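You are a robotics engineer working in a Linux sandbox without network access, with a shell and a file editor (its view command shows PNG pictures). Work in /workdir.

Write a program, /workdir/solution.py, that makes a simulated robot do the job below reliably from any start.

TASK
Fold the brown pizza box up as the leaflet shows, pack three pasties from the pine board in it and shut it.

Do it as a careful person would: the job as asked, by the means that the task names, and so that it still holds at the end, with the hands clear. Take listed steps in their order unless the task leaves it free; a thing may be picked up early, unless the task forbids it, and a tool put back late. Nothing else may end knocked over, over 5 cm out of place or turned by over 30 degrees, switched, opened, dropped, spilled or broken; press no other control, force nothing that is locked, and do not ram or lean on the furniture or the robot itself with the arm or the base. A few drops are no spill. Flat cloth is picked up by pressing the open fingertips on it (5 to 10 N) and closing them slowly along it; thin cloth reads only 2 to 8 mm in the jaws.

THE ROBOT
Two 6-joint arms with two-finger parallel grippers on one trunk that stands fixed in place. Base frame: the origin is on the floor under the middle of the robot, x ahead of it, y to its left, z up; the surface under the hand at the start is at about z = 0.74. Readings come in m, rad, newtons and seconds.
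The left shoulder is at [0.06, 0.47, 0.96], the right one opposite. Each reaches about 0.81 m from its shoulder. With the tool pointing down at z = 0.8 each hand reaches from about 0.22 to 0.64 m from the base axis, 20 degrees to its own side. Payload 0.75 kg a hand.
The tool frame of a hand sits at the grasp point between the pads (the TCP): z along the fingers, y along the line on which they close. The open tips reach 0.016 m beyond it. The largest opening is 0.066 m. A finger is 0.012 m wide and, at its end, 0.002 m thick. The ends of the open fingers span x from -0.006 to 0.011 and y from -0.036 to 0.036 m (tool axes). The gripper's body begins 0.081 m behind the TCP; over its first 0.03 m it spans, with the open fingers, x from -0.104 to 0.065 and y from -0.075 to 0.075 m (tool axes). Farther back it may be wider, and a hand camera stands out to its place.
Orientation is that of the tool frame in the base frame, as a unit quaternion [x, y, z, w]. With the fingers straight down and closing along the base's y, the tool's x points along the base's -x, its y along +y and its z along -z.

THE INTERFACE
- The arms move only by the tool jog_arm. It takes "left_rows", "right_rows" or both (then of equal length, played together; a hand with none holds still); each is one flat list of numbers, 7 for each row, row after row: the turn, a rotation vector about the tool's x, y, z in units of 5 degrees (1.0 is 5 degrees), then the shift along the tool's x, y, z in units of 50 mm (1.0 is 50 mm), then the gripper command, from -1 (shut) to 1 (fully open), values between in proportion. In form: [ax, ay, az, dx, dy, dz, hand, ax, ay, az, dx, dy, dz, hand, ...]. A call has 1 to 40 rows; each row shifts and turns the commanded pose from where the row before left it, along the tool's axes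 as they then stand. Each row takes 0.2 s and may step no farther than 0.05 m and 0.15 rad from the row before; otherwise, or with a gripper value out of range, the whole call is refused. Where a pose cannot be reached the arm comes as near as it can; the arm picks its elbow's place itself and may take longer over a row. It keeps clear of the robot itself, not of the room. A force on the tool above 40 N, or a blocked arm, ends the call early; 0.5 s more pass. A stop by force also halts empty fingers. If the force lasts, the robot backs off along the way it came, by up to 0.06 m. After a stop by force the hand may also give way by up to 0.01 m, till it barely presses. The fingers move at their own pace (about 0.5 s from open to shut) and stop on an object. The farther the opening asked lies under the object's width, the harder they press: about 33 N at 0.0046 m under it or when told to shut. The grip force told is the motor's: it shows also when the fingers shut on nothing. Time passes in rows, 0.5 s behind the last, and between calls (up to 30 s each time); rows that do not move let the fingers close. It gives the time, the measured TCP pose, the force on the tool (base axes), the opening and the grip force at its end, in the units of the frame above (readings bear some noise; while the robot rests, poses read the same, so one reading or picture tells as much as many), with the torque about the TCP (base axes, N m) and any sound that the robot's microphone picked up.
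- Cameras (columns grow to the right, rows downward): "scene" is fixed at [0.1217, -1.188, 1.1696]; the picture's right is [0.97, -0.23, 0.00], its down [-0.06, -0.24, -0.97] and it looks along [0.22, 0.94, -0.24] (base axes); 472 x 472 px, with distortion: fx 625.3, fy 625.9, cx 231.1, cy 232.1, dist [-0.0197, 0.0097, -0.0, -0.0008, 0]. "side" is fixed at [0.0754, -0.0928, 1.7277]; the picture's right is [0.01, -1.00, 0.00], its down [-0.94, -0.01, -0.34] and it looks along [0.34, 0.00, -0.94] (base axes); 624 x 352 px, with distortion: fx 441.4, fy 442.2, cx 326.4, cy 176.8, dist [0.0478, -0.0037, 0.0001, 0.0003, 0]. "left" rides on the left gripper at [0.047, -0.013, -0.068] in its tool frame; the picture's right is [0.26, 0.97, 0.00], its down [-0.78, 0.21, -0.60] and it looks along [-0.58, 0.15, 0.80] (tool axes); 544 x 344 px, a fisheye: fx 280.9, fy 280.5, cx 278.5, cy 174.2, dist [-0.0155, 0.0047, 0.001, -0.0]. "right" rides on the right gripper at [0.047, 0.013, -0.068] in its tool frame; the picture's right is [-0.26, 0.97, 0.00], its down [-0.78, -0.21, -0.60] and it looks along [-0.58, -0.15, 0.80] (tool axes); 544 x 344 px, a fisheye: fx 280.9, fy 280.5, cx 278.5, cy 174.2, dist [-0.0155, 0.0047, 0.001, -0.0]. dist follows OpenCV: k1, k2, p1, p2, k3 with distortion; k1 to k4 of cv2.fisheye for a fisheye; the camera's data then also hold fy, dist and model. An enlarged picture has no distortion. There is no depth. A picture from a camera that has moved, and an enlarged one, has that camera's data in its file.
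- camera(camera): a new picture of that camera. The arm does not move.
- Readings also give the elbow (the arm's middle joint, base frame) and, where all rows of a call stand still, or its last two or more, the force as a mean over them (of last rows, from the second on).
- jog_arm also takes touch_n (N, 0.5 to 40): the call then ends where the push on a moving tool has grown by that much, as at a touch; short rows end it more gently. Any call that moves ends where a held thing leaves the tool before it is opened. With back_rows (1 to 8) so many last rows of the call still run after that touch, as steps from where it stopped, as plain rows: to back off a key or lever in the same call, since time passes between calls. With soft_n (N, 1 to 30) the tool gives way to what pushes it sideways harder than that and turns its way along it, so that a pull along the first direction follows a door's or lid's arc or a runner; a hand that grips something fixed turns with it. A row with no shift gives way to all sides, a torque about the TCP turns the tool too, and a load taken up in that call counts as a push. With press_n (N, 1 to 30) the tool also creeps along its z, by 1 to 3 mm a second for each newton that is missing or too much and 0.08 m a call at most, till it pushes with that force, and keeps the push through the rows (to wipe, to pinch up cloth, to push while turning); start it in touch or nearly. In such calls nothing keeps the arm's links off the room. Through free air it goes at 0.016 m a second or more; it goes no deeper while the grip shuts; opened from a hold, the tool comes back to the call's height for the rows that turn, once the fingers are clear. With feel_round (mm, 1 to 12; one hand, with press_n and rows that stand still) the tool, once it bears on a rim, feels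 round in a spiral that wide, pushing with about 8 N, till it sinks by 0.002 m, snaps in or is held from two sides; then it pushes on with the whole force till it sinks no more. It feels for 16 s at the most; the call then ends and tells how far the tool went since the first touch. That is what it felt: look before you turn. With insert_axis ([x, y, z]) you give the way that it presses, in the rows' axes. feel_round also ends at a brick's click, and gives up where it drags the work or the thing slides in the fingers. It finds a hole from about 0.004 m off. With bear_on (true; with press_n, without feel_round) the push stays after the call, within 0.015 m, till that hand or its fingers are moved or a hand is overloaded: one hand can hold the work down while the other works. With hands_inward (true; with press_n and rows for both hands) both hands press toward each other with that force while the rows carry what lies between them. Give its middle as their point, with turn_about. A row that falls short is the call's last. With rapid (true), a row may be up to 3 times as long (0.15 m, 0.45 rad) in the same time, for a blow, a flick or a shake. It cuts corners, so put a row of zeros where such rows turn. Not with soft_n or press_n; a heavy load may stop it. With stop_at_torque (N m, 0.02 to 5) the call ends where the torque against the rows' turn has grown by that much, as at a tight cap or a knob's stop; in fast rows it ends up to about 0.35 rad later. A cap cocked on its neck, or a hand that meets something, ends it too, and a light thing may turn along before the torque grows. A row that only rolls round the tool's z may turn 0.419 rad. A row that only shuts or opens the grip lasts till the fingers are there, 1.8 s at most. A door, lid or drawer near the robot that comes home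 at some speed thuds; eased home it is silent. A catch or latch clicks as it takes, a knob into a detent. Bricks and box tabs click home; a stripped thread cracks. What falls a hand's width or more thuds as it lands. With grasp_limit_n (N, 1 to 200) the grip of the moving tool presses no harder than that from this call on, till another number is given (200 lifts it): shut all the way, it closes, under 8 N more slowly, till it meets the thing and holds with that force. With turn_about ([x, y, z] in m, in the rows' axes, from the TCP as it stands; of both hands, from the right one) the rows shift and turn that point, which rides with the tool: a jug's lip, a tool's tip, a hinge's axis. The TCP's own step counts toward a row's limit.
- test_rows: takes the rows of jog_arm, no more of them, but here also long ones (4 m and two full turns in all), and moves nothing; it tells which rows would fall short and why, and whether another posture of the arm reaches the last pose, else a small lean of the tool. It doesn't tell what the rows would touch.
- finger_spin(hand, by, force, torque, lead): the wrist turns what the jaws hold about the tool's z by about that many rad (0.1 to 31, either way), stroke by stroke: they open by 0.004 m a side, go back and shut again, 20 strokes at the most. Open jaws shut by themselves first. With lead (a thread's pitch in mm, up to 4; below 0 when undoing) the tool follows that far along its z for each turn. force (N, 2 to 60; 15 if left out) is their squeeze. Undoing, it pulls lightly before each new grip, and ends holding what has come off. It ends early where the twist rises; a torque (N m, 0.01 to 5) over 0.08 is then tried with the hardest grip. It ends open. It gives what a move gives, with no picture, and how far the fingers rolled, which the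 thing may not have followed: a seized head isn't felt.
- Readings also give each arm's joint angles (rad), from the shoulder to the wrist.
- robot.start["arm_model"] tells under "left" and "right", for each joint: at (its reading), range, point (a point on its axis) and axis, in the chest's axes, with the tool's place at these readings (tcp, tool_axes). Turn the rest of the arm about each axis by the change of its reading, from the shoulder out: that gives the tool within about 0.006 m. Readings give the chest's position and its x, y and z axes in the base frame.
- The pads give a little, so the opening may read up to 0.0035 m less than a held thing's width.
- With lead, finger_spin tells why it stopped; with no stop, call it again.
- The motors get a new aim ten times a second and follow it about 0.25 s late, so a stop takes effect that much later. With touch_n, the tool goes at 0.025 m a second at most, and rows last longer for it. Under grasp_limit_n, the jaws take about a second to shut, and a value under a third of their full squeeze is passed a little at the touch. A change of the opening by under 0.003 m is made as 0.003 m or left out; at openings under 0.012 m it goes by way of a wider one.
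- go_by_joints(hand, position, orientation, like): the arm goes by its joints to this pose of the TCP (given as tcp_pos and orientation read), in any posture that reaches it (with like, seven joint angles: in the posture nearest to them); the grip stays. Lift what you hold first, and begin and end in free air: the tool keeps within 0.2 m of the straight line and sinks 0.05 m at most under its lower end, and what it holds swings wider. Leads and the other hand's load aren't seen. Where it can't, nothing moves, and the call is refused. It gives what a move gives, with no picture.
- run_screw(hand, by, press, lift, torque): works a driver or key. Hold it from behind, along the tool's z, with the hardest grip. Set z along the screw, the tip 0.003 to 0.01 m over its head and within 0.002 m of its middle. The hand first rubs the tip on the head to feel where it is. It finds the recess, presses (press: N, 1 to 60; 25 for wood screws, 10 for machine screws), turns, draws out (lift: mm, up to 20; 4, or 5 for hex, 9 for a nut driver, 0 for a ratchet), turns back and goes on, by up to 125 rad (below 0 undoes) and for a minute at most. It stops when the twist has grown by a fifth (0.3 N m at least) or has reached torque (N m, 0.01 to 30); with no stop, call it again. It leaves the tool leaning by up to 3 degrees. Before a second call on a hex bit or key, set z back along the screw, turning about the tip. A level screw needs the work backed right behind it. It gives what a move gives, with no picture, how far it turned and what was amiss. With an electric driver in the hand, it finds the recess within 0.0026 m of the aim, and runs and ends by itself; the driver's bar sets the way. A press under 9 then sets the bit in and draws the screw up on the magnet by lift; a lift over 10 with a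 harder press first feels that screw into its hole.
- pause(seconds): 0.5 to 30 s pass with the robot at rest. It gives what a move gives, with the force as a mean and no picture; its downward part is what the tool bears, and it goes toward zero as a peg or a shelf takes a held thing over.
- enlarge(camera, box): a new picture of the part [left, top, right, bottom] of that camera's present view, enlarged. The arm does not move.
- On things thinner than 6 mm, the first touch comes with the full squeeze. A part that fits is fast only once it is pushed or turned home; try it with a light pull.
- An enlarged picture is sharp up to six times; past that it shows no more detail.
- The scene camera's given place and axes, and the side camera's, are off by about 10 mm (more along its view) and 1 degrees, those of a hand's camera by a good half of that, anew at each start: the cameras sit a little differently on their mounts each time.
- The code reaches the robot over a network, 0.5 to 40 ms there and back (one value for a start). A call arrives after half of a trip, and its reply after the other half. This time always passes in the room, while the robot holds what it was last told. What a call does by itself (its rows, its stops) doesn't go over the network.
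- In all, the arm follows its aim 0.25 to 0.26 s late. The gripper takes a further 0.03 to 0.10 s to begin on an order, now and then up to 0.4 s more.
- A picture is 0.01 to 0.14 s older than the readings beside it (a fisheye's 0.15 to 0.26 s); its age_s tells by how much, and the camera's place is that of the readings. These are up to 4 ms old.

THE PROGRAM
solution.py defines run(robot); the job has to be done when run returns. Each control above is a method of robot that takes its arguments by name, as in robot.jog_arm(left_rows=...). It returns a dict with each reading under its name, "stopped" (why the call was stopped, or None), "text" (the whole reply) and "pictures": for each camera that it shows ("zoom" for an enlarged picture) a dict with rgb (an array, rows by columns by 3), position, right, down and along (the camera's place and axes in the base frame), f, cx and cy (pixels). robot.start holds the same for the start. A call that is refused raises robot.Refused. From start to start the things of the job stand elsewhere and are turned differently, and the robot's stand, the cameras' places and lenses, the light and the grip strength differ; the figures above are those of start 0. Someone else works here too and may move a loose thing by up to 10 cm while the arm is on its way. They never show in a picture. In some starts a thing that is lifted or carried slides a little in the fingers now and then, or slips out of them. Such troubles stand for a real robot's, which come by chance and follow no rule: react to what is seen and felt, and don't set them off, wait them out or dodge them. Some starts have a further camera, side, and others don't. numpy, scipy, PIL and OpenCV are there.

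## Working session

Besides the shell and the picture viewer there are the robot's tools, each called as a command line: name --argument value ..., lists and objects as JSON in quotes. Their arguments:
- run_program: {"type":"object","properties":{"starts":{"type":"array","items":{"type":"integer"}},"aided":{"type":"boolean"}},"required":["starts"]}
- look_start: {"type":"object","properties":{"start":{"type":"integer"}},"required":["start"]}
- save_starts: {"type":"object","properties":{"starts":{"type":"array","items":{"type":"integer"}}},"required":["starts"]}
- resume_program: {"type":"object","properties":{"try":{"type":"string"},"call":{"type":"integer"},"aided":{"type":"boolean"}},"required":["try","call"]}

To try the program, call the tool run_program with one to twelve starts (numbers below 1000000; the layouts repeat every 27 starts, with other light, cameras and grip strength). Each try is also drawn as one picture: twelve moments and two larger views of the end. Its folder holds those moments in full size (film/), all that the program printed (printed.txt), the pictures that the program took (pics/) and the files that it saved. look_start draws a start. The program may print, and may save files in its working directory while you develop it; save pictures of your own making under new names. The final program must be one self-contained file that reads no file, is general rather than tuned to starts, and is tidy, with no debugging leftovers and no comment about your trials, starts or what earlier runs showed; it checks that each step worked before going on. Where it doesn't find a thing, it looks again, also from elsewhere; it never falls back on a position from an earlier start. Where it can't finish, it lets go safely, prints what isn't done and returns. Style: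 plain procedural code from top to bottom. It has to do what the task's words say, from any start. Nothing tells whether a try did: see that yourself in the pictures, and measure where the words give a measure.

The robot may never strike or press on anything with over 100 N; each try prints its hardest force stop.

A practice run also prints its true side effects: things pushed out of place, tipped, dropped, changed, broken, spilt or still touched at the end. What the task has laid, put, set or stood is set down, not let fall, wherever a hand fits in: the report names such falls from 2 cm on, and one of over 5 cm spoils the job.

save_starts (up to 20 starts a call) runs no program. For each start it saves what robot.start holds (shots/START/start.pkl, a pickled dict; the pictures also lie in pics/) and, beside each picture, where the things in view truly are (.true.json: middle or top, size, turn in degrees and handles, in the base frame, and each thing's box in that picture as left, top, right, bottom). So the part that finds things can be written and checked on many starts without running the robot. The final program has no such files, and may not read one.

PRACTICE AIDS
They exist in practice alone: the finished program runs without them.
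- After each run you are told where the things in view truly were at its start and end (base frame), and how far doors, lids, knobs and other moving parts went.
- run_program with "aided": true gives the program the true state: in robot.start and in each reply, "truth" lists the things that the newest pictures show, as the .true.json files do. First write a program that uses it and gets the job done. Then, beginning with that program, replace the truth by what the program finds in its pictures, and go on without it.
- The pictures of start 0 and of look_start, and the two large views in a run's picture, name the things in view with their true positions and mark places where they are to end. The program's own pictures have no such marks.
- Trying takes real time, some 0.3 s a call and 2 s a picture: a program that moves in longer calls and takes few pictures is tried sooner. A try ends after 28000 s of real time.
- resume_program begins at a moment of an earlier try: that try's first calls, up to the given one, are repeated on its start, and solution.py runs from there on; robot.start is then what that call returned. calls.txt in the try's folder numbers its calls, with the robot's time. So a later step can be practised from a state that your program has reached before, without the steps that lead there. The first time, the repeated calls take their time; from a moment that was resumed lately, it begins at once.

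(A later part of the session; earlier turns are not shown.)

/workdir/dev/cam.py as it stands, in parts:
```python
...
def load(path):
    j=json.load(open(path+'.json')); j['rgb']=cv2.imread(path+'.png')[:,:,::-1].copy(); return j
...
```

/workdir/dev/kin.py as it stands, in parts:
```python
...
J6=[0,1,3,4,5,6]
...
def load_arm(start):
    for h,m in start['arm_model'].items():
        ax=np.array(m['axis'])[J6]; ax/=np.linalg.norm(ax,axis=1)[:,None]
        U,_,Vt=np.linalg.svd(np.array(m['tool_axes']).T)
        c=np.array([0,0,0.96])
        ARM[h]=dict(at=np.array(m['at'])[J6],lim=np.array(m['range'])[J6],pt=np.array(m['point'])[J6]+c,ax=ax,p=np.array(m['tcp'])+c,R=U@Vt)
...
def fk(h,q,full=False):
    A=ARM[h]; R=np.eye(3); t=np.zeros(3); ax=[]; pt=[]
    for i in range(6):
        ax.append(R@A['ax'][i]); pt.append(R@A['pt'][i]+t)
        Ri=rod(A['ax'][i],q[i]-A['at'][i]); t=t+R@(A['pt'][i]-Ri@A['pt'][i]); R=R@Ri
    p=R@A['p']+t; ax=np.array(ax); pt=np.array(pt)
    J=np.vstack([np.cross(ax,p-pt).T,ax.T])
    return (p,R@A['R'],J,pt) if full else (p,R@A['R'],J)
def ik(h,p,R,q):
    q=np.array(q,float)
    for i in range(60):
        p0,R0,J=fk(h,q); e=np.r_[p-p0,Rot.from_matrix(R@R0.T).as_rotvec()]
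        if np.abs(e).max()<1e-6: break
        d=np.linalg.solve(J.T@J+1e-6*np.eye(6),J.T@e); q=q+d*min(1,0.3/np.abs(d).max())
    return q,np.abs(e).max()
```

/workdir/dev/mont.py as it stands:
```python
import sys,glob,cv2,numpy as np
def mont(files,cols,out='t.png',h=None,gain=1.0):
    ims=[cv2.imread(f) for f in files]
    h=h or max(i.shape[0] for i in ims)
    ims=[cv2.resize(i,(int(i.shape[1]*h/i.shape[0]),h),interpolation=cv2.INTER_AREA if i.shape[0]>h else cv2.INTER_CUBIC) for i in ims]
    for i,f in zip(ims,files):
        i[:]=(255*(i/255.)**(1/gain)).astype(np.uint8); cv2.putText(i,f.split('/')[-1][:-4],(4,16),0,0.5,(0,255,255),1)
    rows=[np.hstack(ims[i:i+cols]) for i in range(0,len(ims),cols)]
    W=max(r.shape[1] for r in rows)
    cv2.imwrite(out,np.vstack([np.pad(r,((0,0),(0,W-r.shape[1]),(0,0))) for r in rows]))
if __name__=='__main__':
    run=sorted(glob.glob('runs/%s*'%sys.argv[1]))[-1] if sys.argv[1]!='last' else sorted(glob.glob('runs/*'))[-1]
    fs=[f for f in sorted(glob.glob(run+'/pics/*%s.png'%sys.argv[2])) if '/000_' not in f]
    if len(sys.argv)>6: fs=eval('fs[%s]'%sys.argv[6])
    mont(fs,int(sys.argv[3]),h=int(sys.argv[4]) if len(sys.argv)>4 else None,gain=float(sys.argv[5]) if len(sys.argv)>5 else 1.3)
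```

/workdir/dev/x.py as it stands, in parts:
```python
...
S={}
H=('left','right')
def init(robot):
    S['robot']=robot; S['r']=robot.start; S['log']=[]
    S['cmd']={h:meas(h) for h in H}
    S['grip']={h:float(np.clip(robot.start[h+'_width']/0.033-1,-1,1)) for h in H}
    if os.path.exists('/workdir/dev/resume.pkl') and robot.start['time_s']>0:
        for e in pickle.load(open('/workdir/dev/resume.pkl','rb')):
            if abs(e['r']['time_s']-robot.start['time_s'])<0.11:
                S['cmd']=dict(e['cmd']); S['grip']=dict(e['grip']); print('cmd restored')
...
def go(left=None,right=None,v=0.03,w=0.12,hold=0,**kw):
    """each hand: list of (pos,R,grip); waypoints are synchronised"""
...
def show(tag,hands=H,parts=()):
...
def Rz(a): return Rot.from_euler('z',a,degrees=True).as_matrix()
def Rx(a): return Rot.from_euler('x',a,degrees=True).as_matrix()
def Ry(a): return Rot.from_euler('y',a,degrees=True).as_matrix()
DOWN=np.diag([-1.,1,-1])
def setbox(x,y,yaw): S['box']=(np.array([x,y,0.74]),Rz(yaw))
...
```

run_program --starts '[8]' --aided true

```text
start 8: the program ran to its end; ended at 43 s after 39 calls; force stops 0; side effects: oven box is still touched; picture: runs/009_start8/film.png
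truly, at the start (base frame, m): brown pizza box middle [0.404, 0.031, 0.741], turned 1.0 degrees; pasty middle [0.43, -0.31, 0.764], turned -107.0 degrees; brown pizza box inside top [0.404, 0.033, 0.743], turned 1.0 degrees; pasty middle [0.508, -0.326, 0.764], turned -99.0 degrees; pasty middle [0.352, -0.294, 0.764], turned -96.0 degrees; brown pizza box left side middle [0.289, 0.029, 0.741], turned to 0.0 degrees (shut 90.0, open 0.0); brown pizza box left front ear middle [0.291, -0.093, 0.741], turned to -0.0 degrees (shut 90.0, open 0.0); brown pizza box left back ear middle [0.287, 0.149, 0.741], turned to 0.0 degrees (shut 90.0, open 0.0); pine board middle [0.43, -0.31, 0.746], turned -102.0 degrees; brown pizza box front wall middle [0.406, -0.09, 0.741], turned to -0.0 degrees (shut 90.0, open 0.0); brown pizza box back wall middle [0.402, 0.152, 0.741], turned to -0.0 degrees (shut 90.0, open 0.0); brown pizza box wall top middle [0.407, -0.117, 0.741], turned to -0.0 degrees (shut 90.0, open 0.0); brown pizza box inner wall middle [0.407, -0.144, 0.741], turned to 0.0 degrees (shut 90.0, open 0.0); brown pizza box right side middle [0.52, 0.033, 0.741], turned to 0.0 degrees (shut 90.0, open 0.0); brown pizza box left lid wing middle [0.294, 0.269, 0.741], turned to 0.0 degrees (shut 90.0, open 0.0); brown pizza box right front ear middle [0.522, -0.089, 0.741], turned to -0.0 degrees (shut 90.0, open 0.0)
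truly, at the end (base frame, m): brown pizza box middle [0.415, 0.025, 0.741], turned 3.0 degrees; pasty middle [0.43, -0.31, 0.764], turned -107.0 degrees; brown pizza box inside top [0.415, 0.026, 0.743], turned 3.0 degrees; pasty middle [0.508, -0.326, 0.764], turned -99.0 degrees; pasty middle [0.352, -0.294, 0.764], turned -96.0 degrees; brown pizza box left side middle [0.299, 0.02, 0.742], turned to 0.8 degrees (shut 90.0, open 0.0); brown pizza box right side middle [0.53, 0.03, 0.742], turned to 0.1 degrees (shut 90.0, open 0.0); brown pizza box front wall middle [0.42, -0.096, 0.741], turned to 0.0 degrees (shut 90.0, open 0.0); brown pizza box left front ear middle [0.305, -0.103, 0.742], turned to 0.0 degrees (shut 90.0, open 0.0); brown pizza box right front ear middle [0.536, -0.092, 0.742], turned to -0.0 degrees (shut 90.0, open 0.0); brown pizza box wall top middle [0.421, -0.123, 0.742], turned to -0.0 degrees (shut 90.0, open 0.0); brown pizza box back wall middle [0.409, 0.145, 0.741], turned to 0.0 degrees (shut 90.0, open 0.0); brown pizza box right back ear middle [0.525, 0.15, 0.742], turned to 0.0 degrees (shut 90.0, open 0.0); brown pizza box inner wall middle [0.423, -0.15, 0.742], turned to -0.0 degrees (shut 90.0, open 0.0); brown pizza box left back ear middle [0.294, 0.14, 0.742], turned to 0.1 degrees (shut 90.0, open 0.0); brown pizza box lid middle [0.404, 0.261, 0.741], turned to -0.0 degrees (shut 90.0, open 0.0)
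truly, parts that move: brown pizza box left side turns from 90 (shut) to 0 (open) degrees: 0 at the start, 0 to 1.2 on the way, 0.8 at the end; brown pizza box left front ear turns from 90 (shut) to 0 (open) degrees: -0 at the start, -0 to -0 on the way, 0 at the end; brown pizza box left back ear turns from 90 (shut) to 0 (open) degrees: 0 at the start, 0 to 0.1 on the way, 0.1 at the end; brown pizza box front wall turns from 90 (shut) to 0 (open) degrees: -0 at the start, -0 to -0 on the way, 0 at the end; brown pizza box back wall turns from 90 (shut) to 0 (open) degrees: -0 at the start, -0 to -0 on the way, 0 at the end; brown pizza box wall top turns from 90 (shut) to 0 (open) degrees: -0 at the start, -0 to -0 on the way, -0 at the end; brown pizza box inner wall turns from 90 (shut) to 0 (open) degrees: 0 at the start, 0 to 0 on the way, -0 at the end; brown pizza box right side turns from 90 (shut) to 0 (open) degrees: 0 at the start, 0 to 0.1 on the way, 0.1 at the end
448  10 759] e[ 1.7 -4.3 13.6] a1.1 F[-7.1, 7.7, 12.6] w0.0
down [-140.1  -32.7    1.8] [-1.4, -4.1, 7.9] 0.0 [0.408, 0.026, 0.741] 1.0 0
-112,0 [-129.6  -25.4    1.8] [-11.4, -10.8, 11.4] 0.0 [0.411, 0.026, 0.741] 1.0 0
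-110,10 [-127.3  -28.     2. ] [-6.2, -1.8, -0.5] 0.1 [0.413, 0.025, 0.741] 1.0 0
-110,16 [-126.3  -30.3    1.9] [-4.0, -1.0, -3.2] 0.3 [0.414, 0.025, 0.741] 2.0 0
-108,22 [-126.   -32.2    2.8] [-4.0, 2.8, -5.1] 1.2 [0.414, 0.025, 0.741] 2.0 0
-104,32 [-102.9  -39.9   15. ] [0.1, -0.8, -3.9] 0.7 [0.414, 0.025, 0.741] 2.0 0
-98,40 [-99.7 -38.9  21.9] [-0.1, 0.0, -3.8] 0.7 [0.414, 0.025, 0.741] 2.0 0
down [-138.2  -33.     1.8] [-2.0, -4.4, 5.9] 0.7 [0.414, 0.025, 0.741] 2.0 0
-112,0 [-125.4  -26.6    1.7] [-4.8, -4.7, 4.4] 0.7 [0.414, 0.025, 0.741] 2.0 0
-110,10 [-123.5  -28.5    1.6] [-4.0, 0.9, 0.7] 0.7 [0.414, 0.025, 0.741] 2.0 0
-110,16 [-123.8  -31.     1.7] [-2.3, 3.9, -4.3] 0.6 [0.414, 0.025, 0.741] 2.0 0
-108,22 [-123.7  -33.4    3.3] [-4.5, 2.0, -5.5] 1.2 [0.414, 0.025, 0.741] 3.0 0
-104,32 [-103.7  -41.    14.7] [0.3, -0.4, -4.9] 0.8 [0.414, 0.025, 0.741] 3.0 0
-98,40 [-98.6 -40.   22.4] [-0.4, 0.2, -4.1] 0.8 [0.414, 0.025, 0.741] 3.0 0
  !! ['right hand out of reach, approached as far as the arm can: row 2 (row 2: joint 6 at its end (1 is at the shoulder); short by 0.018 m and 0.07 rad)']
  !! ['right hand out of reach, approached as far as the arm can: row 4 (row 4: joint 6 at its end (1 is at the shoulder); short by 0.007 m and 0.017 rad)']
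down [-109.3  -30.7   22.3] [-0.4, 1.4, 1.2] 0.8 [0.414, 0.025, 0.741] 3.0 0
-112,0 [-80.6 -33.9  14.8] [-3.4, -6.1, 2.5] 0.8 [0.414, 0.025, 0.741] 3.0 0
-110,10 [-78.8 -36.1  15.9] [-2.1, -2.6, -0.8] 0.8 [0.414, 0.025, 0.741] 3.0 0
-110,16 [-79.1 -38.1  15.3] [0.0, -0.7, -4.0] 0.8 [0.414, 0.025, 0.741] 3.0 0
-108,22 [-75.9 -39.3  18.8] [0.4, 1.1, -4.9] 0.8 [0.414, 0.025, 0.741] 3.0 0
-104,32 [-71.  -38.5  27.7] [-0.3, 0.0, -5.2] 0.8 [0.414, 0.025, 0.741] 3.0 0
-98,40 [-63.4 -38.5  34.3] [-0.1, 0.7, -4.4] 0.8 [0.414, 0.025, 0.741] 3.0 0
-92,40 [-56.9 -36.4  39.1] [-1.6, -1.6, -2.3] 0.8 [0.414, 0.025, 0.741] 3.0 0
-84,36 [-48.6 -34.2  44.4] [-3.8, -6.6, 1.3] 0.8 [0.414, 0.025, 0.741] 3.0 0
push -80 [-45.5 -34.7  38.4] [-4.0, -6.0, 2.4] 0.8 [0.414, 0.025, 0.741] 3.0 0
back [-86.8 -34.4  40.8] [4.0, 7.2, -4.5] 0.8 [0.414, 0.025, 0.741] 3.0 0
push -70 [-39.1 -33.3  37.5] [-8.4, -10.5, 4.2] 0.8 [0.415, 0.025, 0.741] 3.0 0
back [-86.9 -33.9  40.8] [3.6, 6.9, -3.6] 0.8 [0.415, 0.025, 0.741] 3.0 0
```

```bash
cd /workdir; python3 dev/mont.py last "" 3 300 1.5
```

```text
(no output)
```

View /workdir/t.png

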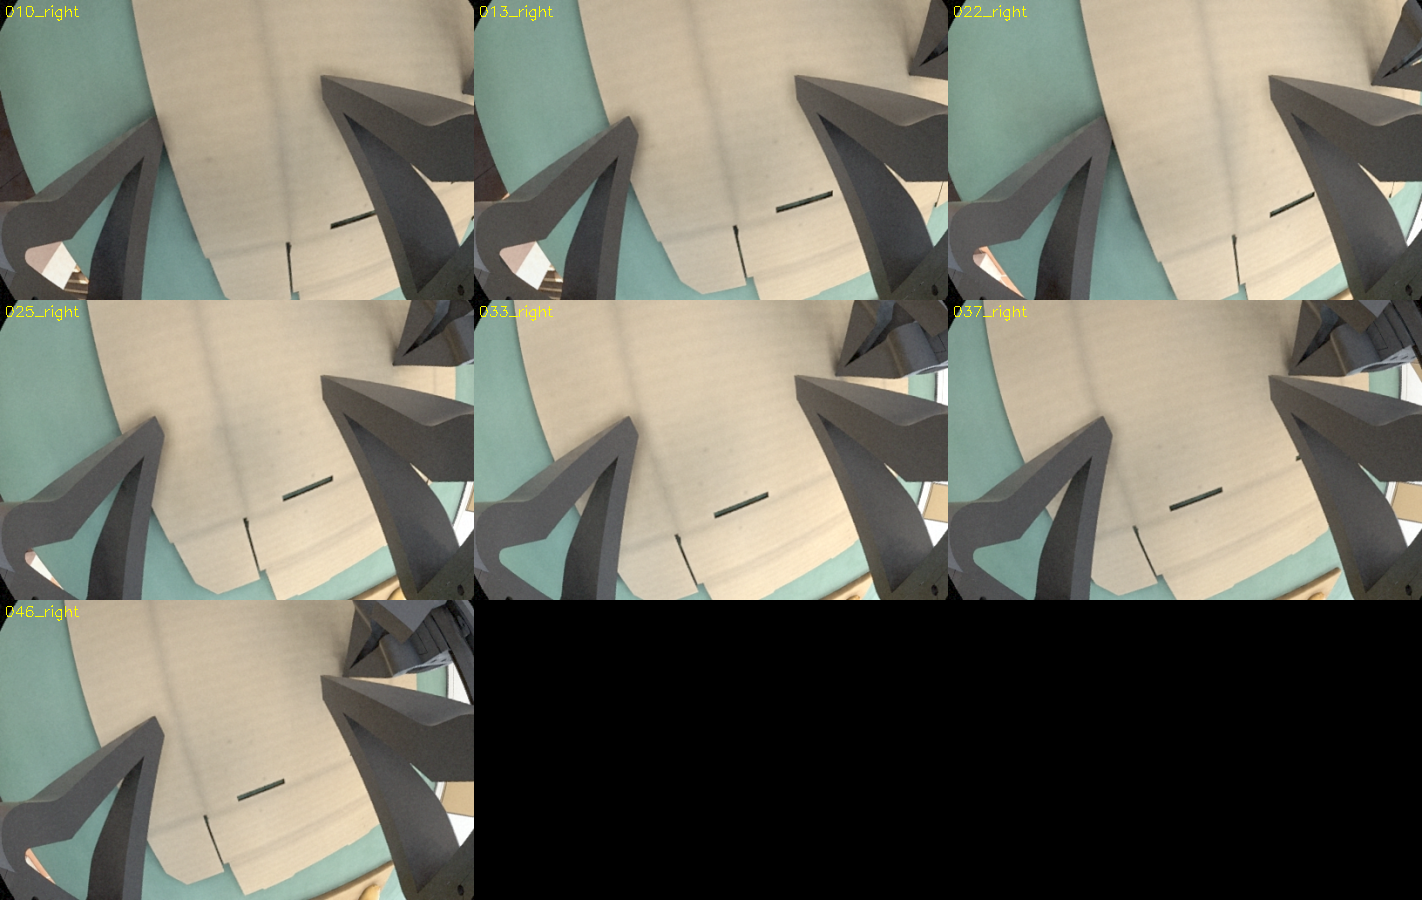

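```bash
cd /workdir; cat > solution.py <<'E'
exec(open('/workdir/dev/x.py').read())
def run(robot):
    init(robot); setbox(0.404,0.031,1)
    rng=np.random.default_rng(0)
    go(left=[((0.36,0.2,0.92),Rx(-15)@DOWN)],right=[((0.36,-0.2,0.92),Rx(15)@DOWN)])
    for i in range(45):
        if i%3==0:
            c={h:np.array([rng.uniform(0.28,0.46),s*rng.uniform(0.12,0.3),rng.uniform(0.83,0.95)]) for h,s in (('left',1),('right',-1))}
            R={h:Rx(-s*rng.uniform(10,35))@Ry(rng.uniform(-20,5))@Rz(rng.uniform(-30,30))@DOWN for h,s in (('left',1),('right',-1))}
            go(**{h:[(c[h],R[h])] for h in H},hold=2)
        else:
            go(**{h:[(c[h]+rng.normal(0,0.012,3),Rot.from_rotvec(rng.normal(0,0.03,3)).as_matrix()@R[h])] for h in H},v=0.01,hold=2)
E
```

```text
(no output)
```

run_program --starts '[8]'

```text
start 8: the program ran to its end; ended at 84 s after 46 calls; force stops 0; side effects: none; picture: runs/010_start8/film.png
truly, at the start (base frame, m): brown pizza box middle [0.404, 0.031, 0.741], turned 1.0 degrees; pasty middle [0.43, -0.31, 0.764], turned -107.0 degrees; brown pizza box inside top [0.404, 0.033, 0.743], turned 1.0 degrees; pasty middle [0.508, -0.326, 0.764], turned -99.0 degrees; pasty middle [0.352, -0.294, 0.764], turned -96.0 degrees; brown pizza box left side middle [0.289, 0.029, 0.741], turned to 0.0 degrees (shut 90.0, open 0.0); brown pizza box left front ear middle [0.291, -0.093, 0.741], turned to -0.0 degrees (shut 90.0, open 0.0); brown pizza box left back ear middle [0.287, 0.149, 0.741], turned to 0.0 degrees (shut 90.0, open 0.0); pine board middle [0.43, -0.31, 0.746], turned -102.0 degrees; brown pizza box front wall middle [0.406, -0.09, 0.741], turned to -0.0 degrees (shut 90.0, open 0.0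); brown pizza box back wall middle [0.402, 0.152, 0.741], turned to -0.0 degrees (shut 90.0, open 0.0); brown pizza box wall top middle [0.407, -0.117, 0.741], turned to -0.0 degrees (shut 90.0, open 0.0); brown pizza box inner wall middle [0.407, -0.144, 0.741], turned to 0.0 degrees (shut 90.0, open 0.0); brown pizza box right side middle [0.52, 0.033, 0.741], turned to 0.0 degrees (shut 90.0, open 0.0); brown pizza box left lid wing middle [0.294, 0.269, 0.741], turned to 0.0 degrees (shut 90.0, open 0.0); brown pizza box right front ear middle [0.522, -0.089, 0.741], turned to -0.0 degrees (shut 90.0, open 0.0)
truly, at the end (base frame, m): brown pizza box middle [0.404, 0.031, 0.741], turned 1.0 degrees; pasty middle [0.43, -0.31, 0.764], turned -107.0 degrees; brown pizza box inside top [0.404, 0.033, 0.743], turned 1.0 degrees; pasty middle [0.508, -0.326, 0.764], turned -99.0 degrees; pasty middle [0.352, -0.294, 0.764], turned -96.0 degrees; brown pizza box inner wall middle [0.407, -0.144, 0.741], turned to 0.0 degrees (shut 90.0, open 0.0); brown pizza box wall top middle [0.407, -0.117, 0.741], turned to -0.0 degrees (shut 90.0, open 0.0); brown pizza box front wall middle [0.406, -0.09, 0.741], turned to -0.0 degrees (shut 90.0, open 0.0); brown pizza box left lid wing middle [0.294, 0.269, 0.741], turned to 0.0 degrees (shut 90.0, open 0.0); brown pizza box lid middle [0.4, 0.267, 0.741], turned to 0.0 degrees (shut 90.0, open 0.0); pine board middle [0.43, -0.31, 0.746], turned -102.0 degrees; brown pizza box lid flap middle [0.398, 0.378, 0.741], turned to 0.0 degrees (shut 90.0, open 0.0); brown pizza box right front ear middle [0.522, -0.089, 0.741], turned to -0.0 degrees (shut 90.0, open 0.0); brown pizza box left front ear middle [0.291, -0.093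, 0.741], turned to -0.0 degrees (shut 90.0, open 0.0); brown pizza box back wall middle [0.402, 0.152, 0.741], turned to -0.0 degrees (shut 90.0, open 0.0); brown pizza box left back ear middle [0.287, 0.149, 0.741], turned to 0.0 degrees (shut 90.0, open 0.0)
truly, parts that move: brown pizza box left side turns from 90 (shut) to 0 (open) degrees: 0 at the start, 0 to 0 on the way, 0 at the end; brown pizza box left front ear turns from 90 (shut) to 0 (open) degrees: -0 at the start, -0 to -0 on the way, -0 at the end; brown pizza box left back ear turns from 90 (shut) to 0 (open) degrees: 0 at the start, 0 to 0 on the way, 0 at the end; brown pizza box front wall turns from 90 (shut) to 0 (open) degrees: -0 at the start, -0 to -0 on the way, -0 at the end; brown pizza box back wall turns from 90 (shut) to 0 (open) degrees: -0 at the start, -0 to -0 on the way, -0 at the end; brown pizza box wall top turns from 90 (shut) to 0 (open) degrees: -0 at the start, -0 to -0 on the way, -0 at the end; brown pizza box inner wall turns from 90 (shut) to 0 (open) degrees: 0 at the start, 0 to 0 on the way, 0 at the end; brown pizza box right side turns from 90 (shut) to 0 (open) degrees: 0 at the start, 0 to 0 on the way, 0 at the end
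```

```bash
cd /workdir; cat > dev/sysid.py <<'E'
import sys,glob; sys.path.insert(0,'dev')
from kin import *
import matplotlib
np.set_printoptions(linewidth=200,suppress=True,precision=2)
E
python3 - <<'E'
import sys,glob; sys.path.insert(0,'dev')
from kin import *
np.set_printoptions(linewidth=200,suppress=True,precision=2)
load_arm(pickle.load(open('shots/8/start.pkl','rb')))
L=pickle.load(open(sorted(glob.glob('runs/*'))[-1]+'/log.pkl','rb'))
for h in ('right','left'):
  D=[];Js=[];F=[];Q=[];M=[]
  for e in L[1:]:
    r=e['r']; q=np.array(r[h+'_joint angles'])[J6]; p,R,J=fk(h,q)
    qc,err=ik(h,*e['cmd'][h],q)
    D.append(qc-q);Js.append(J);F.append(r[h+'_mean force']);Q.append(qc);M.append(r[h+'_moment'])
  D=np.array(D);F=np.array(F);Q=np.array(Q);M=np.array(M)
  dq=np.diff(Q,axis=0)
  for j in range(6):
    up=dq[:,j]>0.04; dn=dq[:,j]<-0.04
    print(h,j,'up %.1f+-%.1f'%(D[1:][up,j].mean()*1e3,D[1:][up,j].std()*1e3),'dn %.1f+-%.1f'%(D[1:][dn,j].mean()*1e3,D[1:][dn,j].std()*1e3))
  for name,fn in (('lsq',lambda J:np.linalg.pinv(J[:3].T)),('full',lambda J:np.linalg.inv(J.T)[:3])):
    A=np.vstack([np.hstack([-fn(J)*d,-fn(J)]) for J,d in zip(Js,D)])
    x=np.linalg.lstsq(A,F.ravel(),rcond=None)[0]; print(name,x,np.std(A@x-F.ravel()))
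  T=np.array([-J.T@np.r_[f,m] for J,f,m in zip(Js,F,M)])
  print([ (np.round(np.polyfit(D[:,i],T[:,i],1),2),round(np.corrcoef(D[:,i],T[:,i])[0,1],2)) for i in range(6)])
  if h=='right':
    for a,b,c in list(zip(dq,D[1:],T[1:]))[:14]: print(np.round(a*1e3),np.round(b*1e3),c)
E
```

```text
right 0 up 1.8+-3.7 dn -2.1+-2.4
right 1 up 6.9+-2.1 dn -13.0+-3.8
right 2 up 4.6+-2.8 dn -8.4+-3.4
right 3 up 17.5+-9.3 dn 10.3+-7.6
right 4 up 2.3+-3.3 dn -0.2+-3.4
right 5 up -7.8+-15.1 dn -10.1+-7.3
lsq [     42.49      70.61     225.69     144.61     126.72 -100887.92      -0.65       0.2        0.16       0.45       0.55    -782.9 ] 1.461210775841014
full [ 17.37  89.69 100.21   5.41 -28.06  -5.7   -0.73   0.09   0.19   0.83   0.07   0.85] 1.0077938531721506
[(array([-2.79,  0.03]), np.float64(-0.03)), (array([20.08, -0.14]), np.float64(0.41)), (array([194.29,   0.23]), np.float64(0.89)), (array([-1.  ,  0.03]), np.float64(-0.09)), (array([-19.36,   0.06]), np.float64(-0.09)), (array([-0.11,  0.01]), np.float64(-0.03))]
[ 17.  29.  -4.  68. -37. -62.] [ 3.  4.  4. 14. -2. -8.] [-0.24  0.36 -0.16  0.05 -0.45  0.04]
[-21. -59.  47. -41.  41.  30.] [ 0. -6.  3.  3.  6.  6.] [ 0.52 -0.07  1.44 -0.24  1.04  0.02]
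[ 158.  316.  -47.  299. -538. -884.] [ 4.  4. -7.  4. -3.  3.] [-0.38 -0.13 -1.42  0.19 -0.64  0.02]
[ 55. -52.  64. 124. -70. -73.] [  7. -13.  10.  18.  -4. -11.] [ 0.29 -0.1   1.69 -0.15  0.44  0.02]
[ -20.   97. -195. -456.  112.  402.] [-1.  5. -7.  9.  4.  1.] [-0.29 -0.11 -1.57  0.08 -0.61 -0.06]
[ -48. -142. -169. -338.  433.  149.] [ -1. -11. -12.   8.   7.  -2.] [ 0.11 -1.35 -0.94  0.15  0.04 -0.03]
[ 55.  -3.  31.  38. -80.  37.] [ -1. -12.   7.  15.  -4.  -9.] [ 0.27  0.01  1.77 -0.04  0.95  0.06]
[-20.  52. -94. -93. 106.  77.] [  1.   9. -15.  -2.   8.   3.] [-0.16 -0.39 -1.88  0.09 -0.9  -0.05]
[  94.  100.  311.  -15. -239.  720.] [6. 6. 4. 8. 1. 2.] [-0.02  0.79  0.88  0.01  0.14  0.08]
[-17.  24.  56.  35. -97. -32.] [ 2.  7.  7. 13. -0. -4.] [-0.05  0.89  0.94 -0.03  0.13  0.06]
[  -5.  110. -109.   76.   25. -107.] [  1.   7.  -8.  10.   7. -10.] [-0.37 -0.17 -1.61  0.17 -0.72  0.07]
[ -183.   -47.   -51.    26.    54. -1084.] [ -1. -12.  -3.  14.   0. -11.] [-0.04 -1.36 -1.    0.2  -0.01  0.05]
[-28.  49. -50.  -0.  61.  -9.] [-0.  7. -4.  6.  1. -3.] [-0.26 -0.42 -1.91  0.12 -0.95 -0.03]
[ 36. -52.  21. -32. -66.   8.] [  4. -14.  11.   7.  -7.  -1.] [ 0.57 -0.39  1.6  -0.04  0.95 -0.03]
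left 0 up 3.3+-2.9 dn -0.8+-3.7
left 1 up 8.3+-2.4 dn -11.8+-3.3
left 2 up 2.2+-3.0 dn -11.2+-3.2
left 3 up -17.7+-5.0 dn -23.1+-6.8
left 4 up 2.2+-4.1 dn -3.2+-4.2
left 5 up 16.9+-7.8 dn 9.0+-6.9
lsq [   60.1     71.97   210.36    21.67   133.42 32594.94     1.04     0.18    -0.19    -3.72     0.89  -676.2 ] 1.2318111555259639
full [21.51 95.71 76.26 -9.72  2.35 -3.65 -0.16  0.05  0.35  0.15  0.16  0.29] 0.9361291907580952
[(array([32.2 ,  0.02]), np.float64(0.42)), (array([30.85, -0.17]), np.float64(0.6)), (array([165.76,   0.69]), np.float64(0.85)), (array([5.78, 0.11]), np.float64(0.33)), (array([-10.14,   0.03]), np.float64(-0.07)), (array([-0.9,  0. ]), np.float64(-0.16))]
```

```bash
cd /workdir; cat > dev/sysid.py <<'E'
import sys,glob; sys.path.insert(0,'dev')
from kin import *
from scipy.optimize import least_squares
np.set_printoptions(linewidth=200,suppress=True,precision=2)
st=pickle.load(open('shots/8/start.pkl','rb')); load_arm(st)
L=pickle.load(open('runs/010_start8/log.pkl','rb'))
for h in ('right','left'):
  p0=np.array(st[h+'_tcp_pos']); R0=Rot.from_quat(st[h+'_orientation']).as_matrix()
  q=[]
  for e in L:
    r=e['r']; q.append(ik(h,np.array(r[h+'_tcp_pos']),Rot.from_quat(r[h+'_orientation']).as_matrix(),np.array(r[h+'_joint angles'])[J6])[0])
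  q=np.array(q); Js=[fk(h,a)[2] for a in q]; Ji=[np.linalg.inv(J) for J in Js]
  qc0=np.array([ik(h,*e['cmd'][h],a)[0] for e,a in zip(L,q)])
  sg=np.tanh(np.diff(q,axis=0)/0.01)
  def D(x): return np.array([qc+ji@np.r_[x[:3]+np.cross(x[3:6],e['cmd'][h][0]-p0),x[3:6]] for qc,ji,e in zip(qc0,Ji,L)])-q
  def res(x):
    d=D(x)[1:]-sg*x[6:12]; d[:,1:3]-=x[12:14]; return d.ravel()
  o=least_squares(res,np.zeros(14)); print(h,o.x*1e3, o.fun.reshape(-1,6).std(0)*1e3, 'down would be',Rot.from_matrix(np.diag([-1,1,-1])@R0.T).as_rotvec()*1e3)
  d=D(o.x); F=np.array([e['r'][h+'_mean force'] for e in L]); M=np.array([e['r'][h+'_moment'] for e in L])
  for name,fn in (('lsq',lambda J:np.linalg.pinv(J[:3,:5].T)),('full',lambda J:np.linalg.inv(J.T)[:3,:5])):
    A=np.vstack([np.hstack([-fn(J)*a[:5],-fn(J)]) for J,a in zip(Js,d)])
    x=np.linalg.lstsq(A,F.ravel(),rcond=None)[0]; print(name,x,np.std(A@x-F.ravel()))
E
python3 dev/sysid.py
```

```text
right [ -0.54  -0.42   5.46   0.78 -14.81   1.65   1.82  10.27   7.25   2.75   1.71   3.17 -15.65  -2.49] [2.45 4.54 3.64 7.65 3.82 8.74] down would be [  2. -12.  -2.]Traceback (most recent call last):
  File "/workdir/dev/sysid.py", line 19, in <module>
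    d=D(o.x); F=np.array([e['r'][h+'_mean force'] for e in L]); M=np.array([e['r'][h+'_moment'] for e in L])
                          ~~~~~~^^^^^^^^^^^^^^^^^
KeyError: 'right_mean force'
```

```bash
cd /workdir; sed -i "s/e\['r'\]\[h+'_mean force'\]/e['r'].get(h+'_mean force',e['r'][h+'_force'])/" dev/sysid.py; python3 dev/sysid.py
```

```text
right [ -0.54  -0.42   5.46   0.78 -14.81   1.65   1.82  10.27   7.25   2.75   1.71   3.17 -15.65  -2.49] [2.45 4.54 3.64 7.65 3.82 8.74] down would be [  2. -12.  -2.]
lsq [ 55.8   65.05 222.35  96.62 115.23  -0.19   0.93   0.45   0.76   0.25] 1.4011605212112677
full [ 15.48  86.04  99.48  -1.06 -16.49   0.03   1.05   0.17   0.01   0.03] 1.0102968364504108
left [  0.67  -0.46   9.75 -20.83 -10.67   0.6    2.27  10.29   6.63   4.11   2.92   3.93 -11.94 -11.17] [2.46 4.04 3.08 4.13 3.35 5.59] down would be [-16.  -6.   6.]
lsq [ 56.47  66.94 216.97  27.87 105.87   0.39   0.89   1.4   -1.85   1.06] 1.2046367912196447
full [15.51 86.28 87.66  3.54 -1.89 -0.05  0.7   0.8  -0.03 -0.05] 0.9336115806863765
```

```bash
cd /workdir; cat > solution.py <<'E'
exec(open('/workdir/dev/x.py').read())
def run(robot):
    init(robot)
    rng=np.random.default_rng(1)
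    for h,s in (('left',1),('right',-1)):
        p=np.array([0.34,s*0.25,0.98]); R=DOWN
        S['r']=robot.go_by_joints(hand=h,position=list(p),orientation=list(Rot.from_matrix(R).as_quat())); S['cmd'][h]=(p,R)
        show('gbj',[h])
    for i in range(48):
        if i%4==0:
            c={h:np.array([rng.uniform(0.26,0.48),s*rng.uniform(0.1,0.33),rng.uniform(0.83,0.9)]) for h,s in (('left',1),('right',-1))}
            h=H[(i//4)%2]; s=1 if h=='left' else -1
            c[h][1]=s*rng.uniform(-0.08,0.05); c[H[1-(i//4)%2]][1]=-s*rng.uniform(0.25,0.35)
            R={h:Rx(-s*rng.uniform(20,40))@Ry(rng.uniform(-20,-5))@Rz(rng.uniform(-30,30))@DOWN for h,s in (('left',1),('right',-1))}
            go(**{h:[(c[h],R[h])] for h in H},hold=2)
        else:
            go(**{h:[(c[h]+rng.normal(0,0.012,3)+[0,0,0.015*(-1)**i],Rot.from_rotvec(rng.normal(0,0.03,3)).as_matrix()@R[h])] for h in H},v=0.015,hold=2)
E
```

```text
(no output)
```

run_program --starts '[8,12]'

```text
start 8: the program ran to its end; ended at 101 s after 50 calls; force stops 0; side effects: none; picture: runs/011_start8/film.png
truly, at the start (base frame, m): brown pizza box middle [0.404, 0.031, 0.741], turned 1.0 degrees; pasty middle [0.43, -0.31, 0.764], turned -107.0 degrees; brown pizza box inside top [0.404, 0.033, 0.743], turned 1.0 degrees; pasty middle [0.508, -0.326, 0.764], turned -99.0 degrees; pasty middle [0.352, -0.294, 0.764], turned -96.0 degrees; brown pizza box left side middle [0.289, 0.029, 0.741], turned to 0.0 degrees (shut 90.0, open 0.0); brown pizza box left front ear middle [0.291, -0.093, 0.741], turned to -0.0 degrees (shut 90.0, open 0.0); brown pizza box left back ear middle [0.287, 0.149, 0.741], turned to 0.0 degrees (shut 90.0, open 0.0); pine board middle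 [0.43, -0.31, 0.746], turned -102.0 degrees; brown pizza box front wall middle [0.406, -0.09, 0.741], turned to -0.0 degrees (shut 90.0, open 0.0); brown pizza box back wall middle [0.402, 0.152, 0.741], turned to -0.0 degrees (shut 90.0, open 0.0); brown pizza box wall top middle [0.407, -0.117, 0.741], turned to -0.0 degrees (shut 90.0, open 0.0); brown pizza box inner wall middle [0.407, -0.144, 0.741], turned to 0.0 degrees (shut 90.0, open 0.0); brown pizza box right side middle [0.52, 0.033, 0.741], turned to 0.0 degrees (shut 90.0, open 0.0); brown pizza box left lid wing middle [0.294, 0.269, 0.741], turned to 0.0 degrees (shut 90.0, open 0.0); brown pizza box right front ear middle [0.522, -0.089, 0.741], turned to -0.0 degrees (shut 90.0, open 0.0)
truly, at the end (base frame, m): brown pizza box middle [0.404, 0.031, 0.741], turned 1.0 degrees; pasty middle [0.43, -0.31, 0.764], turned -107.0 degrees; brown pizza box inside top [0.404, 0.033, 0.743], turned 1.0 degrees; pasty middle [0.508, -0.326, 0.764], turned -99.0 degrees; pasty middle [0.352, -0.294, 0.764], turned -96.0 degrees; brown pizza box left side middle [0.289, 0.029, 0.741], turned to 0.0 degrees (shut 90.0, open 0.0); brown pizza box left back ear middle [0.287, 0.149, 0.741], turned to 0.0 degrees (shut 90.0, open 0.0); brown pizza box lid middle [0.4, 0.267, 0.741], turned to 0.0 degrees (shut 90.0, open 0.0); brown pizza box right lid wing middle [0.506, 0.272, 0.741], turned to 0.0 degrees (shut 90.0, open 0.0); brown pizza box lid flap middle [0.398, 0.378, 0.741], turned to 0.0 degrees (shut 90.0, open 0.0); brown pizza box back wall middle [0.402, 0.152, 0.741], turned to -0.0 degrees (shut 90.0, open 0.0); brown pizza box left lid wing middle [0.294, 0.269, 0.741], turned to 0.0 degrees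 (shut 90.0, open 0.0); brown pizza box left front ear middle [0.291, -0.093, 0.741], turned to -0.0 degrees (shut 90.0, open 0.0); brown pizza box right back ear middle [0.518, 0.153, 0.741], turned to 0.0 degrees (shut 90.0, open 0.0); brown pizza box front wall middle [0.406, -0.09, 0.741], turned to -0.0 degrees (shut 90.0, open 0.0); brown pizza box wall top middle [0.407, -0.117, 0.741], turned to -0.0 degrees (shut 90.0, open 0.0)
truly, parts that move: brown pizza box left side turns from 90 (shut) to 0 (open) degrees: 0 at the start, 0 to 0 on the way, 0 at the end; brown pizza box left front ear turns from 90 (shut) to 0 (open) degrees: -0 at the start, -0 to -0 on the way, -0 at the end; brown pizza box left back ear turns from 90 (shut) to 0 (open) degrees: 0 at the start, 0 to 0 on the way, 0 at the end; brown pizza box front wall turns from 90 (shut) to 0 (open) degrees: -0 at the start, -0 to -0 on the way, -0 at the end; brown pizza box back wall turns from 90 (shut) to 0 (open) degrees: -0 at the start, -0 to -0 on the way, -0 at the end; brown pizza box wall top turns from 90 (shut) to 0 (open) degrees: -0 at the start, -0 to -0 on the way, -0 at the end; brown pizza box inner wall turns from 90 (shut) to 0 (open) degrees: 0 at the start, 0 to 0 on the way, 0 at the end; brown pizza box right side turns from 90 (shut) to 0 (open) degrees: 0 at the start, 0 to 0 on the way, 0 at the end
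gbj t=1.8 | l p[339 249 971] e[-1.1 -0.8 -8.6] a1.5 F[4.2, -4.8, 0.3] w65.9
gbj t=3.1 | r p[ 340 -250  979] e[-0.2 -0.2 -0.8] a0.5 F[0.4, 0.8, 2.2] w65.9

start 12: the program ran to its end; ended at 99 s after 50 calls; force stops 0; side effects: none; picture: runs/011_start12/film.png
truly, at the start (base frame, m): brown pizza box middle [0.407, 0.0, 0.741], turned 10.0 degrees; pasty middle [0.424, -0.296, 0.764], turned -95.0 degrees; brown pizza box inside top [0.407, 0.002, 0.743], turned 10.0 degrees; pasty middle [0.344, -0.297, 0.764], turned -84.0 degrees; pasty middle [0.504, -0.296, 0.764], turned -87.0 degrees; brown pizza box left side middle [0.293, -0.019, 0.741], turned to 0.0 degrees (shut 90.0, open 0.0); brown pizza box left back ear middle [0.273, 0.099, 0.741], turned to 0.0 degrees (shut 90.0, open 0.0); brown pizza box left front ear middle [0.314, -0.14, 0.741], turned to -0.0 degrees (shut 90.0, open 0.0); brown pizza box back wall middle [0.387, 0.119, 0.741], turned to -0.0 degrees (shut 90.0, open 0.0); pine board middle [0.424, -0.296, 0.746], turned -90.0 degrees; brown pizza box front wall middle [0.428, -0.119, 0.741], turned to -0.0 degrees (shut 90.0, open 0.0); brown pizza box wall top middle [0.432, -0.146, 0.741], turned to -0.0 degrees (shut 90.0, open 0.0); brown pizza box left lid wing middle [0.262, 0.218, 0.741], turned to 0.0 degrees (shut 90.0, open 0.0); brown pizza box inner wall middle [0.437, -0.172, 0.741], turned to 0.0 degrees (shut 90.0, open 0.0); brown pizza box right side middle [0.521, 0.02, 0.741], turned to 0.0 degrees (shut 90.0, open 0.0); brown pizza box lid middle [0.367, 0.233, 0.741], turned to 0.0 degrees (shut 90.0, open 0.0)
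truly, at the end (base frame, m): brown pizza box middle [0.407, 0.0, 0.741], turned 10.0 degrees; pasty middle [0.424, -0.296, 0.764], turned -95.0 degrees; brown pizza box inside top [0.407, 0.002, 0.743], turned 10.0 degrees; pasty middle [0.344, -0.297, 0.764], turned -84.0 degrees; pasty middle [0.504, -0.296, 0.764], turned -87.0 degrees; brown pizza box left back ear middle [0.273, 0.099, 0.741], turned to 0.0 degrees (shut 90.0, open 0.0); brown pizza box left side middle [0.293, -0.019, 0.741], turned to 0.0 degrees (shut 90.0, open 0.0); brown pizza box right lid wing middle [0.471, 0.254, 0.741], turned to 0.0 degrees (shut 90.0, open 0.0); brown pizza box back wall middle [0.387, 0.119, 0.741], turned to -0.0 degrees (shut 90.0, open 0.0); brown pizza box lid middle [0.367, 0.233, 0.741], turned to 0.0 degrees (shut 90.0, open 0.0); brown pizza box lid flap middle [0.348, 0.343, 0.741], turned to 0.0 degrees (shut 90.0, open 0.0); brown pizza box left lid wing middle [0.262, 0.218, 0.741], turned to 0.0 degrees (shut 90.0, open 0.0); brown pizza box right back ear middle [0.5, 0.139, 0.741], turned to 0.0 degrees (shut 90.0, open 0.0); brown pizza box left front ear middle [0.314, -0.14, 0.741], turned to -0.0 degrees (shut 90.0, open 0.0); brown pizza box front wall middle [0.428, -0.119, 0.741], turned to -0.0 degrees (shut 90.0, open 0.0); brown pizza box right side middle [0.521, 0.02, 0.741], turned to 0.0 degrees (shut 90.0, open 0.0)
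truly, parts that move: brown pizza box left side turns from 90 (shut) to 0 (open) degrees: 0 at the start, 0 to 0 on the way, 0 at the end; brown pizza box left back ear turns from 90 (shut) to 0 (open) degrees: 0 at the start, 0 to 0 on the way, 0 at the end; brown pizza box left front ear turns from 90 (shut) to 0 (open) degrees: -0 at the start, -0 to -0 on the way, -0 at the end; brown pizza box back wall turns from 90 (shut) to 0 (open) degrees: -0 at the start, -0 to -0 on the way, -0 at the end; brown pizza box front wall turns from 90 (shut) to 0 (open) degrees: -0 at the start, -0 to -0 on the way, -0 at the end; brown pizza box wall top turns from 90 (shut) to 0 (open) degrees: -0 at the start, -0 to -0 on the way, -0 at the end; brown pizza box left lid wing turns from 90 (shut) to 0 (open) degrees: 0 at the start, 0 to 0 on the way, 0 at the end; brown pizza box inner wall turns from 90 (shut) to 0 (open) degrees: 0 at the start, 0 to 0 on the way, 0 at the end
gbj t=1.6 | l p[339 250 972] e[-0.7  0.1 -7.9] a1.6 F[4.6, -4.0, 1.3] w65.9
gbj t=2.7 | r p[ 340 -250  972] e[ 0.  -0.5 -8.5] a1.4 F[5.9, 4.9, 0.8] w65.9
```

```bash
cd /workdir; cat > dev/sysid2.py <<'E'
import sys,glob; sys.path.insert(0,'dev')
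from kin import *
np.set_printoptions(linewidth=200,suppress=True,precision=1)
for run in sorted(glob.glob('runs/*'))[-2:]:
 st=pickle.load(open('shots/%s/start.pkl'%run.split('start')[1],'rb')); load_arm(st)
 L=pickle.load(open(run+'/log.pkl','rb'))
 for h in ('right','left'):
  q=np.array([np.array(e['r'][h+'_joint angles'])[J6] for e in L])
  qc=np.array([ik(h,*e['cmd'][h],a)[0] for e,a in zip(L,q)])
  d=(qc-q)[1:]*1e3; dq=np.diff(q,axis=0); sg=np.sign(dq)
  pts=np.array([fk(h,a,True)[3] for a in q[1:]])
  rr=np.hypot(*(pts[:,4,:2]-pts[:,1,:2]).T); re=np.hypot(*(pts[:,4,:2]-pts[:,2,:2]).T)
  print(run,h,'wrist radius',rr.min().round(2),rr.max().round(2))
  for j in range(6):
    m=np.abs(dq[:,j])>0.02; x=(rr-0.45)/0.1 if j!=2 else (re-0.25)/0.1
    A=np.c_[np.ones(len(d)),sg[:,j],x,x*sg[:,j]][m]; c=np.linalg.lstsq(A,d[m,j],rcond=None)[0]
    print('  ',j,m.sum(),c,'res %.1f'%np.std(A@c-d[m,j]))
E
python3 dev/sysid2.py
```

```text
runs/011_start12 right wrist radius 0.2 0.54
   0 35 [-1.4  0.6 -0.6 -0.6] res 2.6
   1 33 [-17.   10.9  -2.7   1.7] res 6.4
   2 40 [-10.1   6.5  -5.1   0.7] res 5.3
   3 39 [ 3.4 -0.7 -0.1  2.5] res 6.9
   4 35 [ 0.2  1.6 -0.9 -0.8] res 6.0
   5 45 [-2.2  0.4 -0.9  3.1] res 7.6
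runs/011_start12 left wrist radius 0.23 0.58
   0 26 [-1.2  1.9 -1.1  0.1] res 2.1
   1 35 [-19.3  13.8  -5.7   3. ] res 2.4
   2 39 [-6.5  5.8 -2.5  0.9] res 4.0
   3 44 [ 6.6  4.3 -2.4  0.7] res 5.4
   4 40 [-4.6  3.4 -1.6  1.8] res 3.9
   5 43 [-5.2  4.6  2.7  1. ] res 6.2
runs/011_start8 right wrist radius 0.21 0.54
   0 35 [-1.6  0.9 -1.7 -0.4] res 2.2
   1 35 [-16.3  11.8  -2.9   2.2] res 6.1
   2 40 [-11.    7.2  -7.   -0.7] res 5.2
   3 39 [ 3.5  3.4 -0.3 -0.6] res 6.3
   4 39 [1.2 1.5 0.8 0.4] res 4.1
   5 46 [-2.8  3.6 -1.8 -1.2] res 7.3
runs/011_start8 left wrist radius 0.23 0.59
   0 27 [-0.8  1.8 -0.1 -0.3] res 1.9
   1 35 [-19.6  14.3  -5.8   2.8] res 1.5
   2 39 [-6.2  6.7 -3.9  3.4] res 3.6
   3 44 [ 2.1  2.3 -5.9 -0.5] res 10.7
   4 35 [-4.5  4.2 -1.3  1.4] res 3.5
   5 43 [-0.9  0.8  6.1 -0.8] res 10.5
```

```bash
cd /workdir; cat > dev/sysid3.py <<'E'
import sys,glob; sys.path.insert(0,'dev')
from kin import *
np.set_printoptions(linewidth=200,suppress=True,precision=1)
run='runs/011_start8'
st=pickle.load(open('shots/%s/start.pkl'%run.split('start')[1],'rb')); load_arm(st)
L=pickle.load(open(run+'/log.pkl','rb'))
for i in range(1,len(L),1):
  o=''
  for h in ('right','left'):
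    e=L[i]; r=e['r']; q=np.array(r[h+'_joint angles'])[J6]; q0=np.array(L[i-1]['r'][h+'_joint angles'])[J6]
    p,R,J,pt=fk(h,q,True); rr=np.hypot(*(pt[4,:2]-pt[1,:2]))
    b=np.array([1.8,13+28*(rr-0.45),6.5,3,3,3])*1e-3*np.clip((q-q0)/0.01,-1,1)
    p2,R2,_=fk(h,q+b)
    pc,Rc=e['cmd'][h]
    o+=f' {h[0]} {rr:.2f} {np.round((p2-pc)*1e3)} {np.round(Rot.from_matrix(R2@Rc.T).as_rotvec()*1e3)}'
  if i%2==0 or i<6: print(i,o)
E
python3 dev/sysid3.py
```

```text
1  r 0.35 [ -4.  -1. -11.] [-6. 24. -1.] l 0.41 [ -2.   4. -11.] [18. 18.  6.]
2  r 0.36 [-4. -2. -9.] [-12.  19.   2.] l 0.43 [ -4.   6. -22.] [33. 29. -0.]
3  r 0.37 [-5. -2. -9.] [-5. 20.  2.] l 0.42 [ -4.   4. -11.] [18. 23. -5.]
4  r 0.39 [-1. -2.  2.] [-2. -7. -2.] l 0.32 [ -8.   1. -10.] [ 1. 36.  4.]
5  r 0.39 [ -2.  -3. -11.] [-17.  14.  -0.] l 0.32 [-4.  1. -4.] [ 6. 14. -2.]
6  r 0.37 [ -2.  -4. -12.] [-26.  16.  -3.] l 0.32 [-4.  0. -7.] [ 9. 19. -2.]
8  r 0.35 [-7. -1. -3.] [-1. 12.  1.] l 0.50 [ -4.   4. -17.] [26. 17. -5.]
10  r 0.34 [-4. -0. -8.] [-7. 23.  1.] l 0.49 [ -2.   4. -16.] [33. 11.  2.]
12  r 0.44 [ -4.  -4. -12.] [-22.  11.   2.] l 0.26 [-2.  2. -6.] [11. 15. -3.]
14  r 0.43 [ -4.  -5. -19.] [-36.  14.  -0.] l 0.23 [-3.  1. -5.] [11. 16. -6.]
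16  r 0.33 [-7. -1. -9.] [-7. 31. -4.] l 0.52 [ -4.   3. -16.] [25. 24. -6.]
18  r 0.34 [-5. -1. -8.] [-8. 21. -0.] l 0.52 [ -3.   3. -21.] [29. 24.  2.]
20  r 0.52 [ -5.  -5. -16.] [-28.  13.   5.] l 0.28 [-3.  2. -5.] [12. 13.  2.]
22  r 0.52 [ -2.  -5. -16.] [-30.  16.  -4.] l 0.27 [-3.  2. -5.] [ 9. 18.  0.]
24  r 0.40 [ -8.  -2. -13.] [-12.  38.  -2.] l 0.52 [ -5.   4. -18.] [29. 23. -3.]
26  r 0.41 [-4. -1. -8.] [-8. 23.  4.] l 0.52 [ -3.   5. -20.] [35. 18. -6.]
28  r 0.49 [ -5.  -3. -16.] [-24.  14.   5.] l 0.25 [-4.  0. -3.] [ 8. 22.  1.]
30  r 0.50 [ -3.  -6. -25.] [-42.  20.   5.] l 0.28 [-3.  1. -4.] [14. 19.  3.]
32  r 0.22 [-3. -1. -4.] [-6. 16.  3.] l 0.48 [ -3.   5. -14.] [28. 16.  2.]
34  r 0.23 [-4. -3. -6.] [-7. 23.  7.] l 0.49 [ -1.   7. -16.] [35. 18.  4.]
36  r 0.53 [ -6.  -6. -18.] [-34.  17.   5.] l 0.32 [-7.  1. -8.] [ 9. 29. -1.]
38  r 0.52 [ -5.  -5. -18.] [-32.  17.   4.] l 0.30 [-4.  2. -7.] [ 6. 23.  2.]
40  r 0.23 [-1. -2. -5.] [-12.  13.  -1.] l 0.56 [ -4.   4. -20.] [32. 20.  0.]
42  r 0.21 [-3. -1. -4.] [-6. 16.  6.] l 0.53 [ -2.   4. -19.] [29. 23.  1.]
44  r 0.49 [ -4.  -4. -17.] [-24.  10.   3.] l 0.35 [-3.  3. -8.] [16. 22. -2.]
46  r 0.50 [ -2.  -6. -19.] [-31.  13.  -4.] l 0.34 [-4.  2. -9.] [16. 20. -4.]
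```

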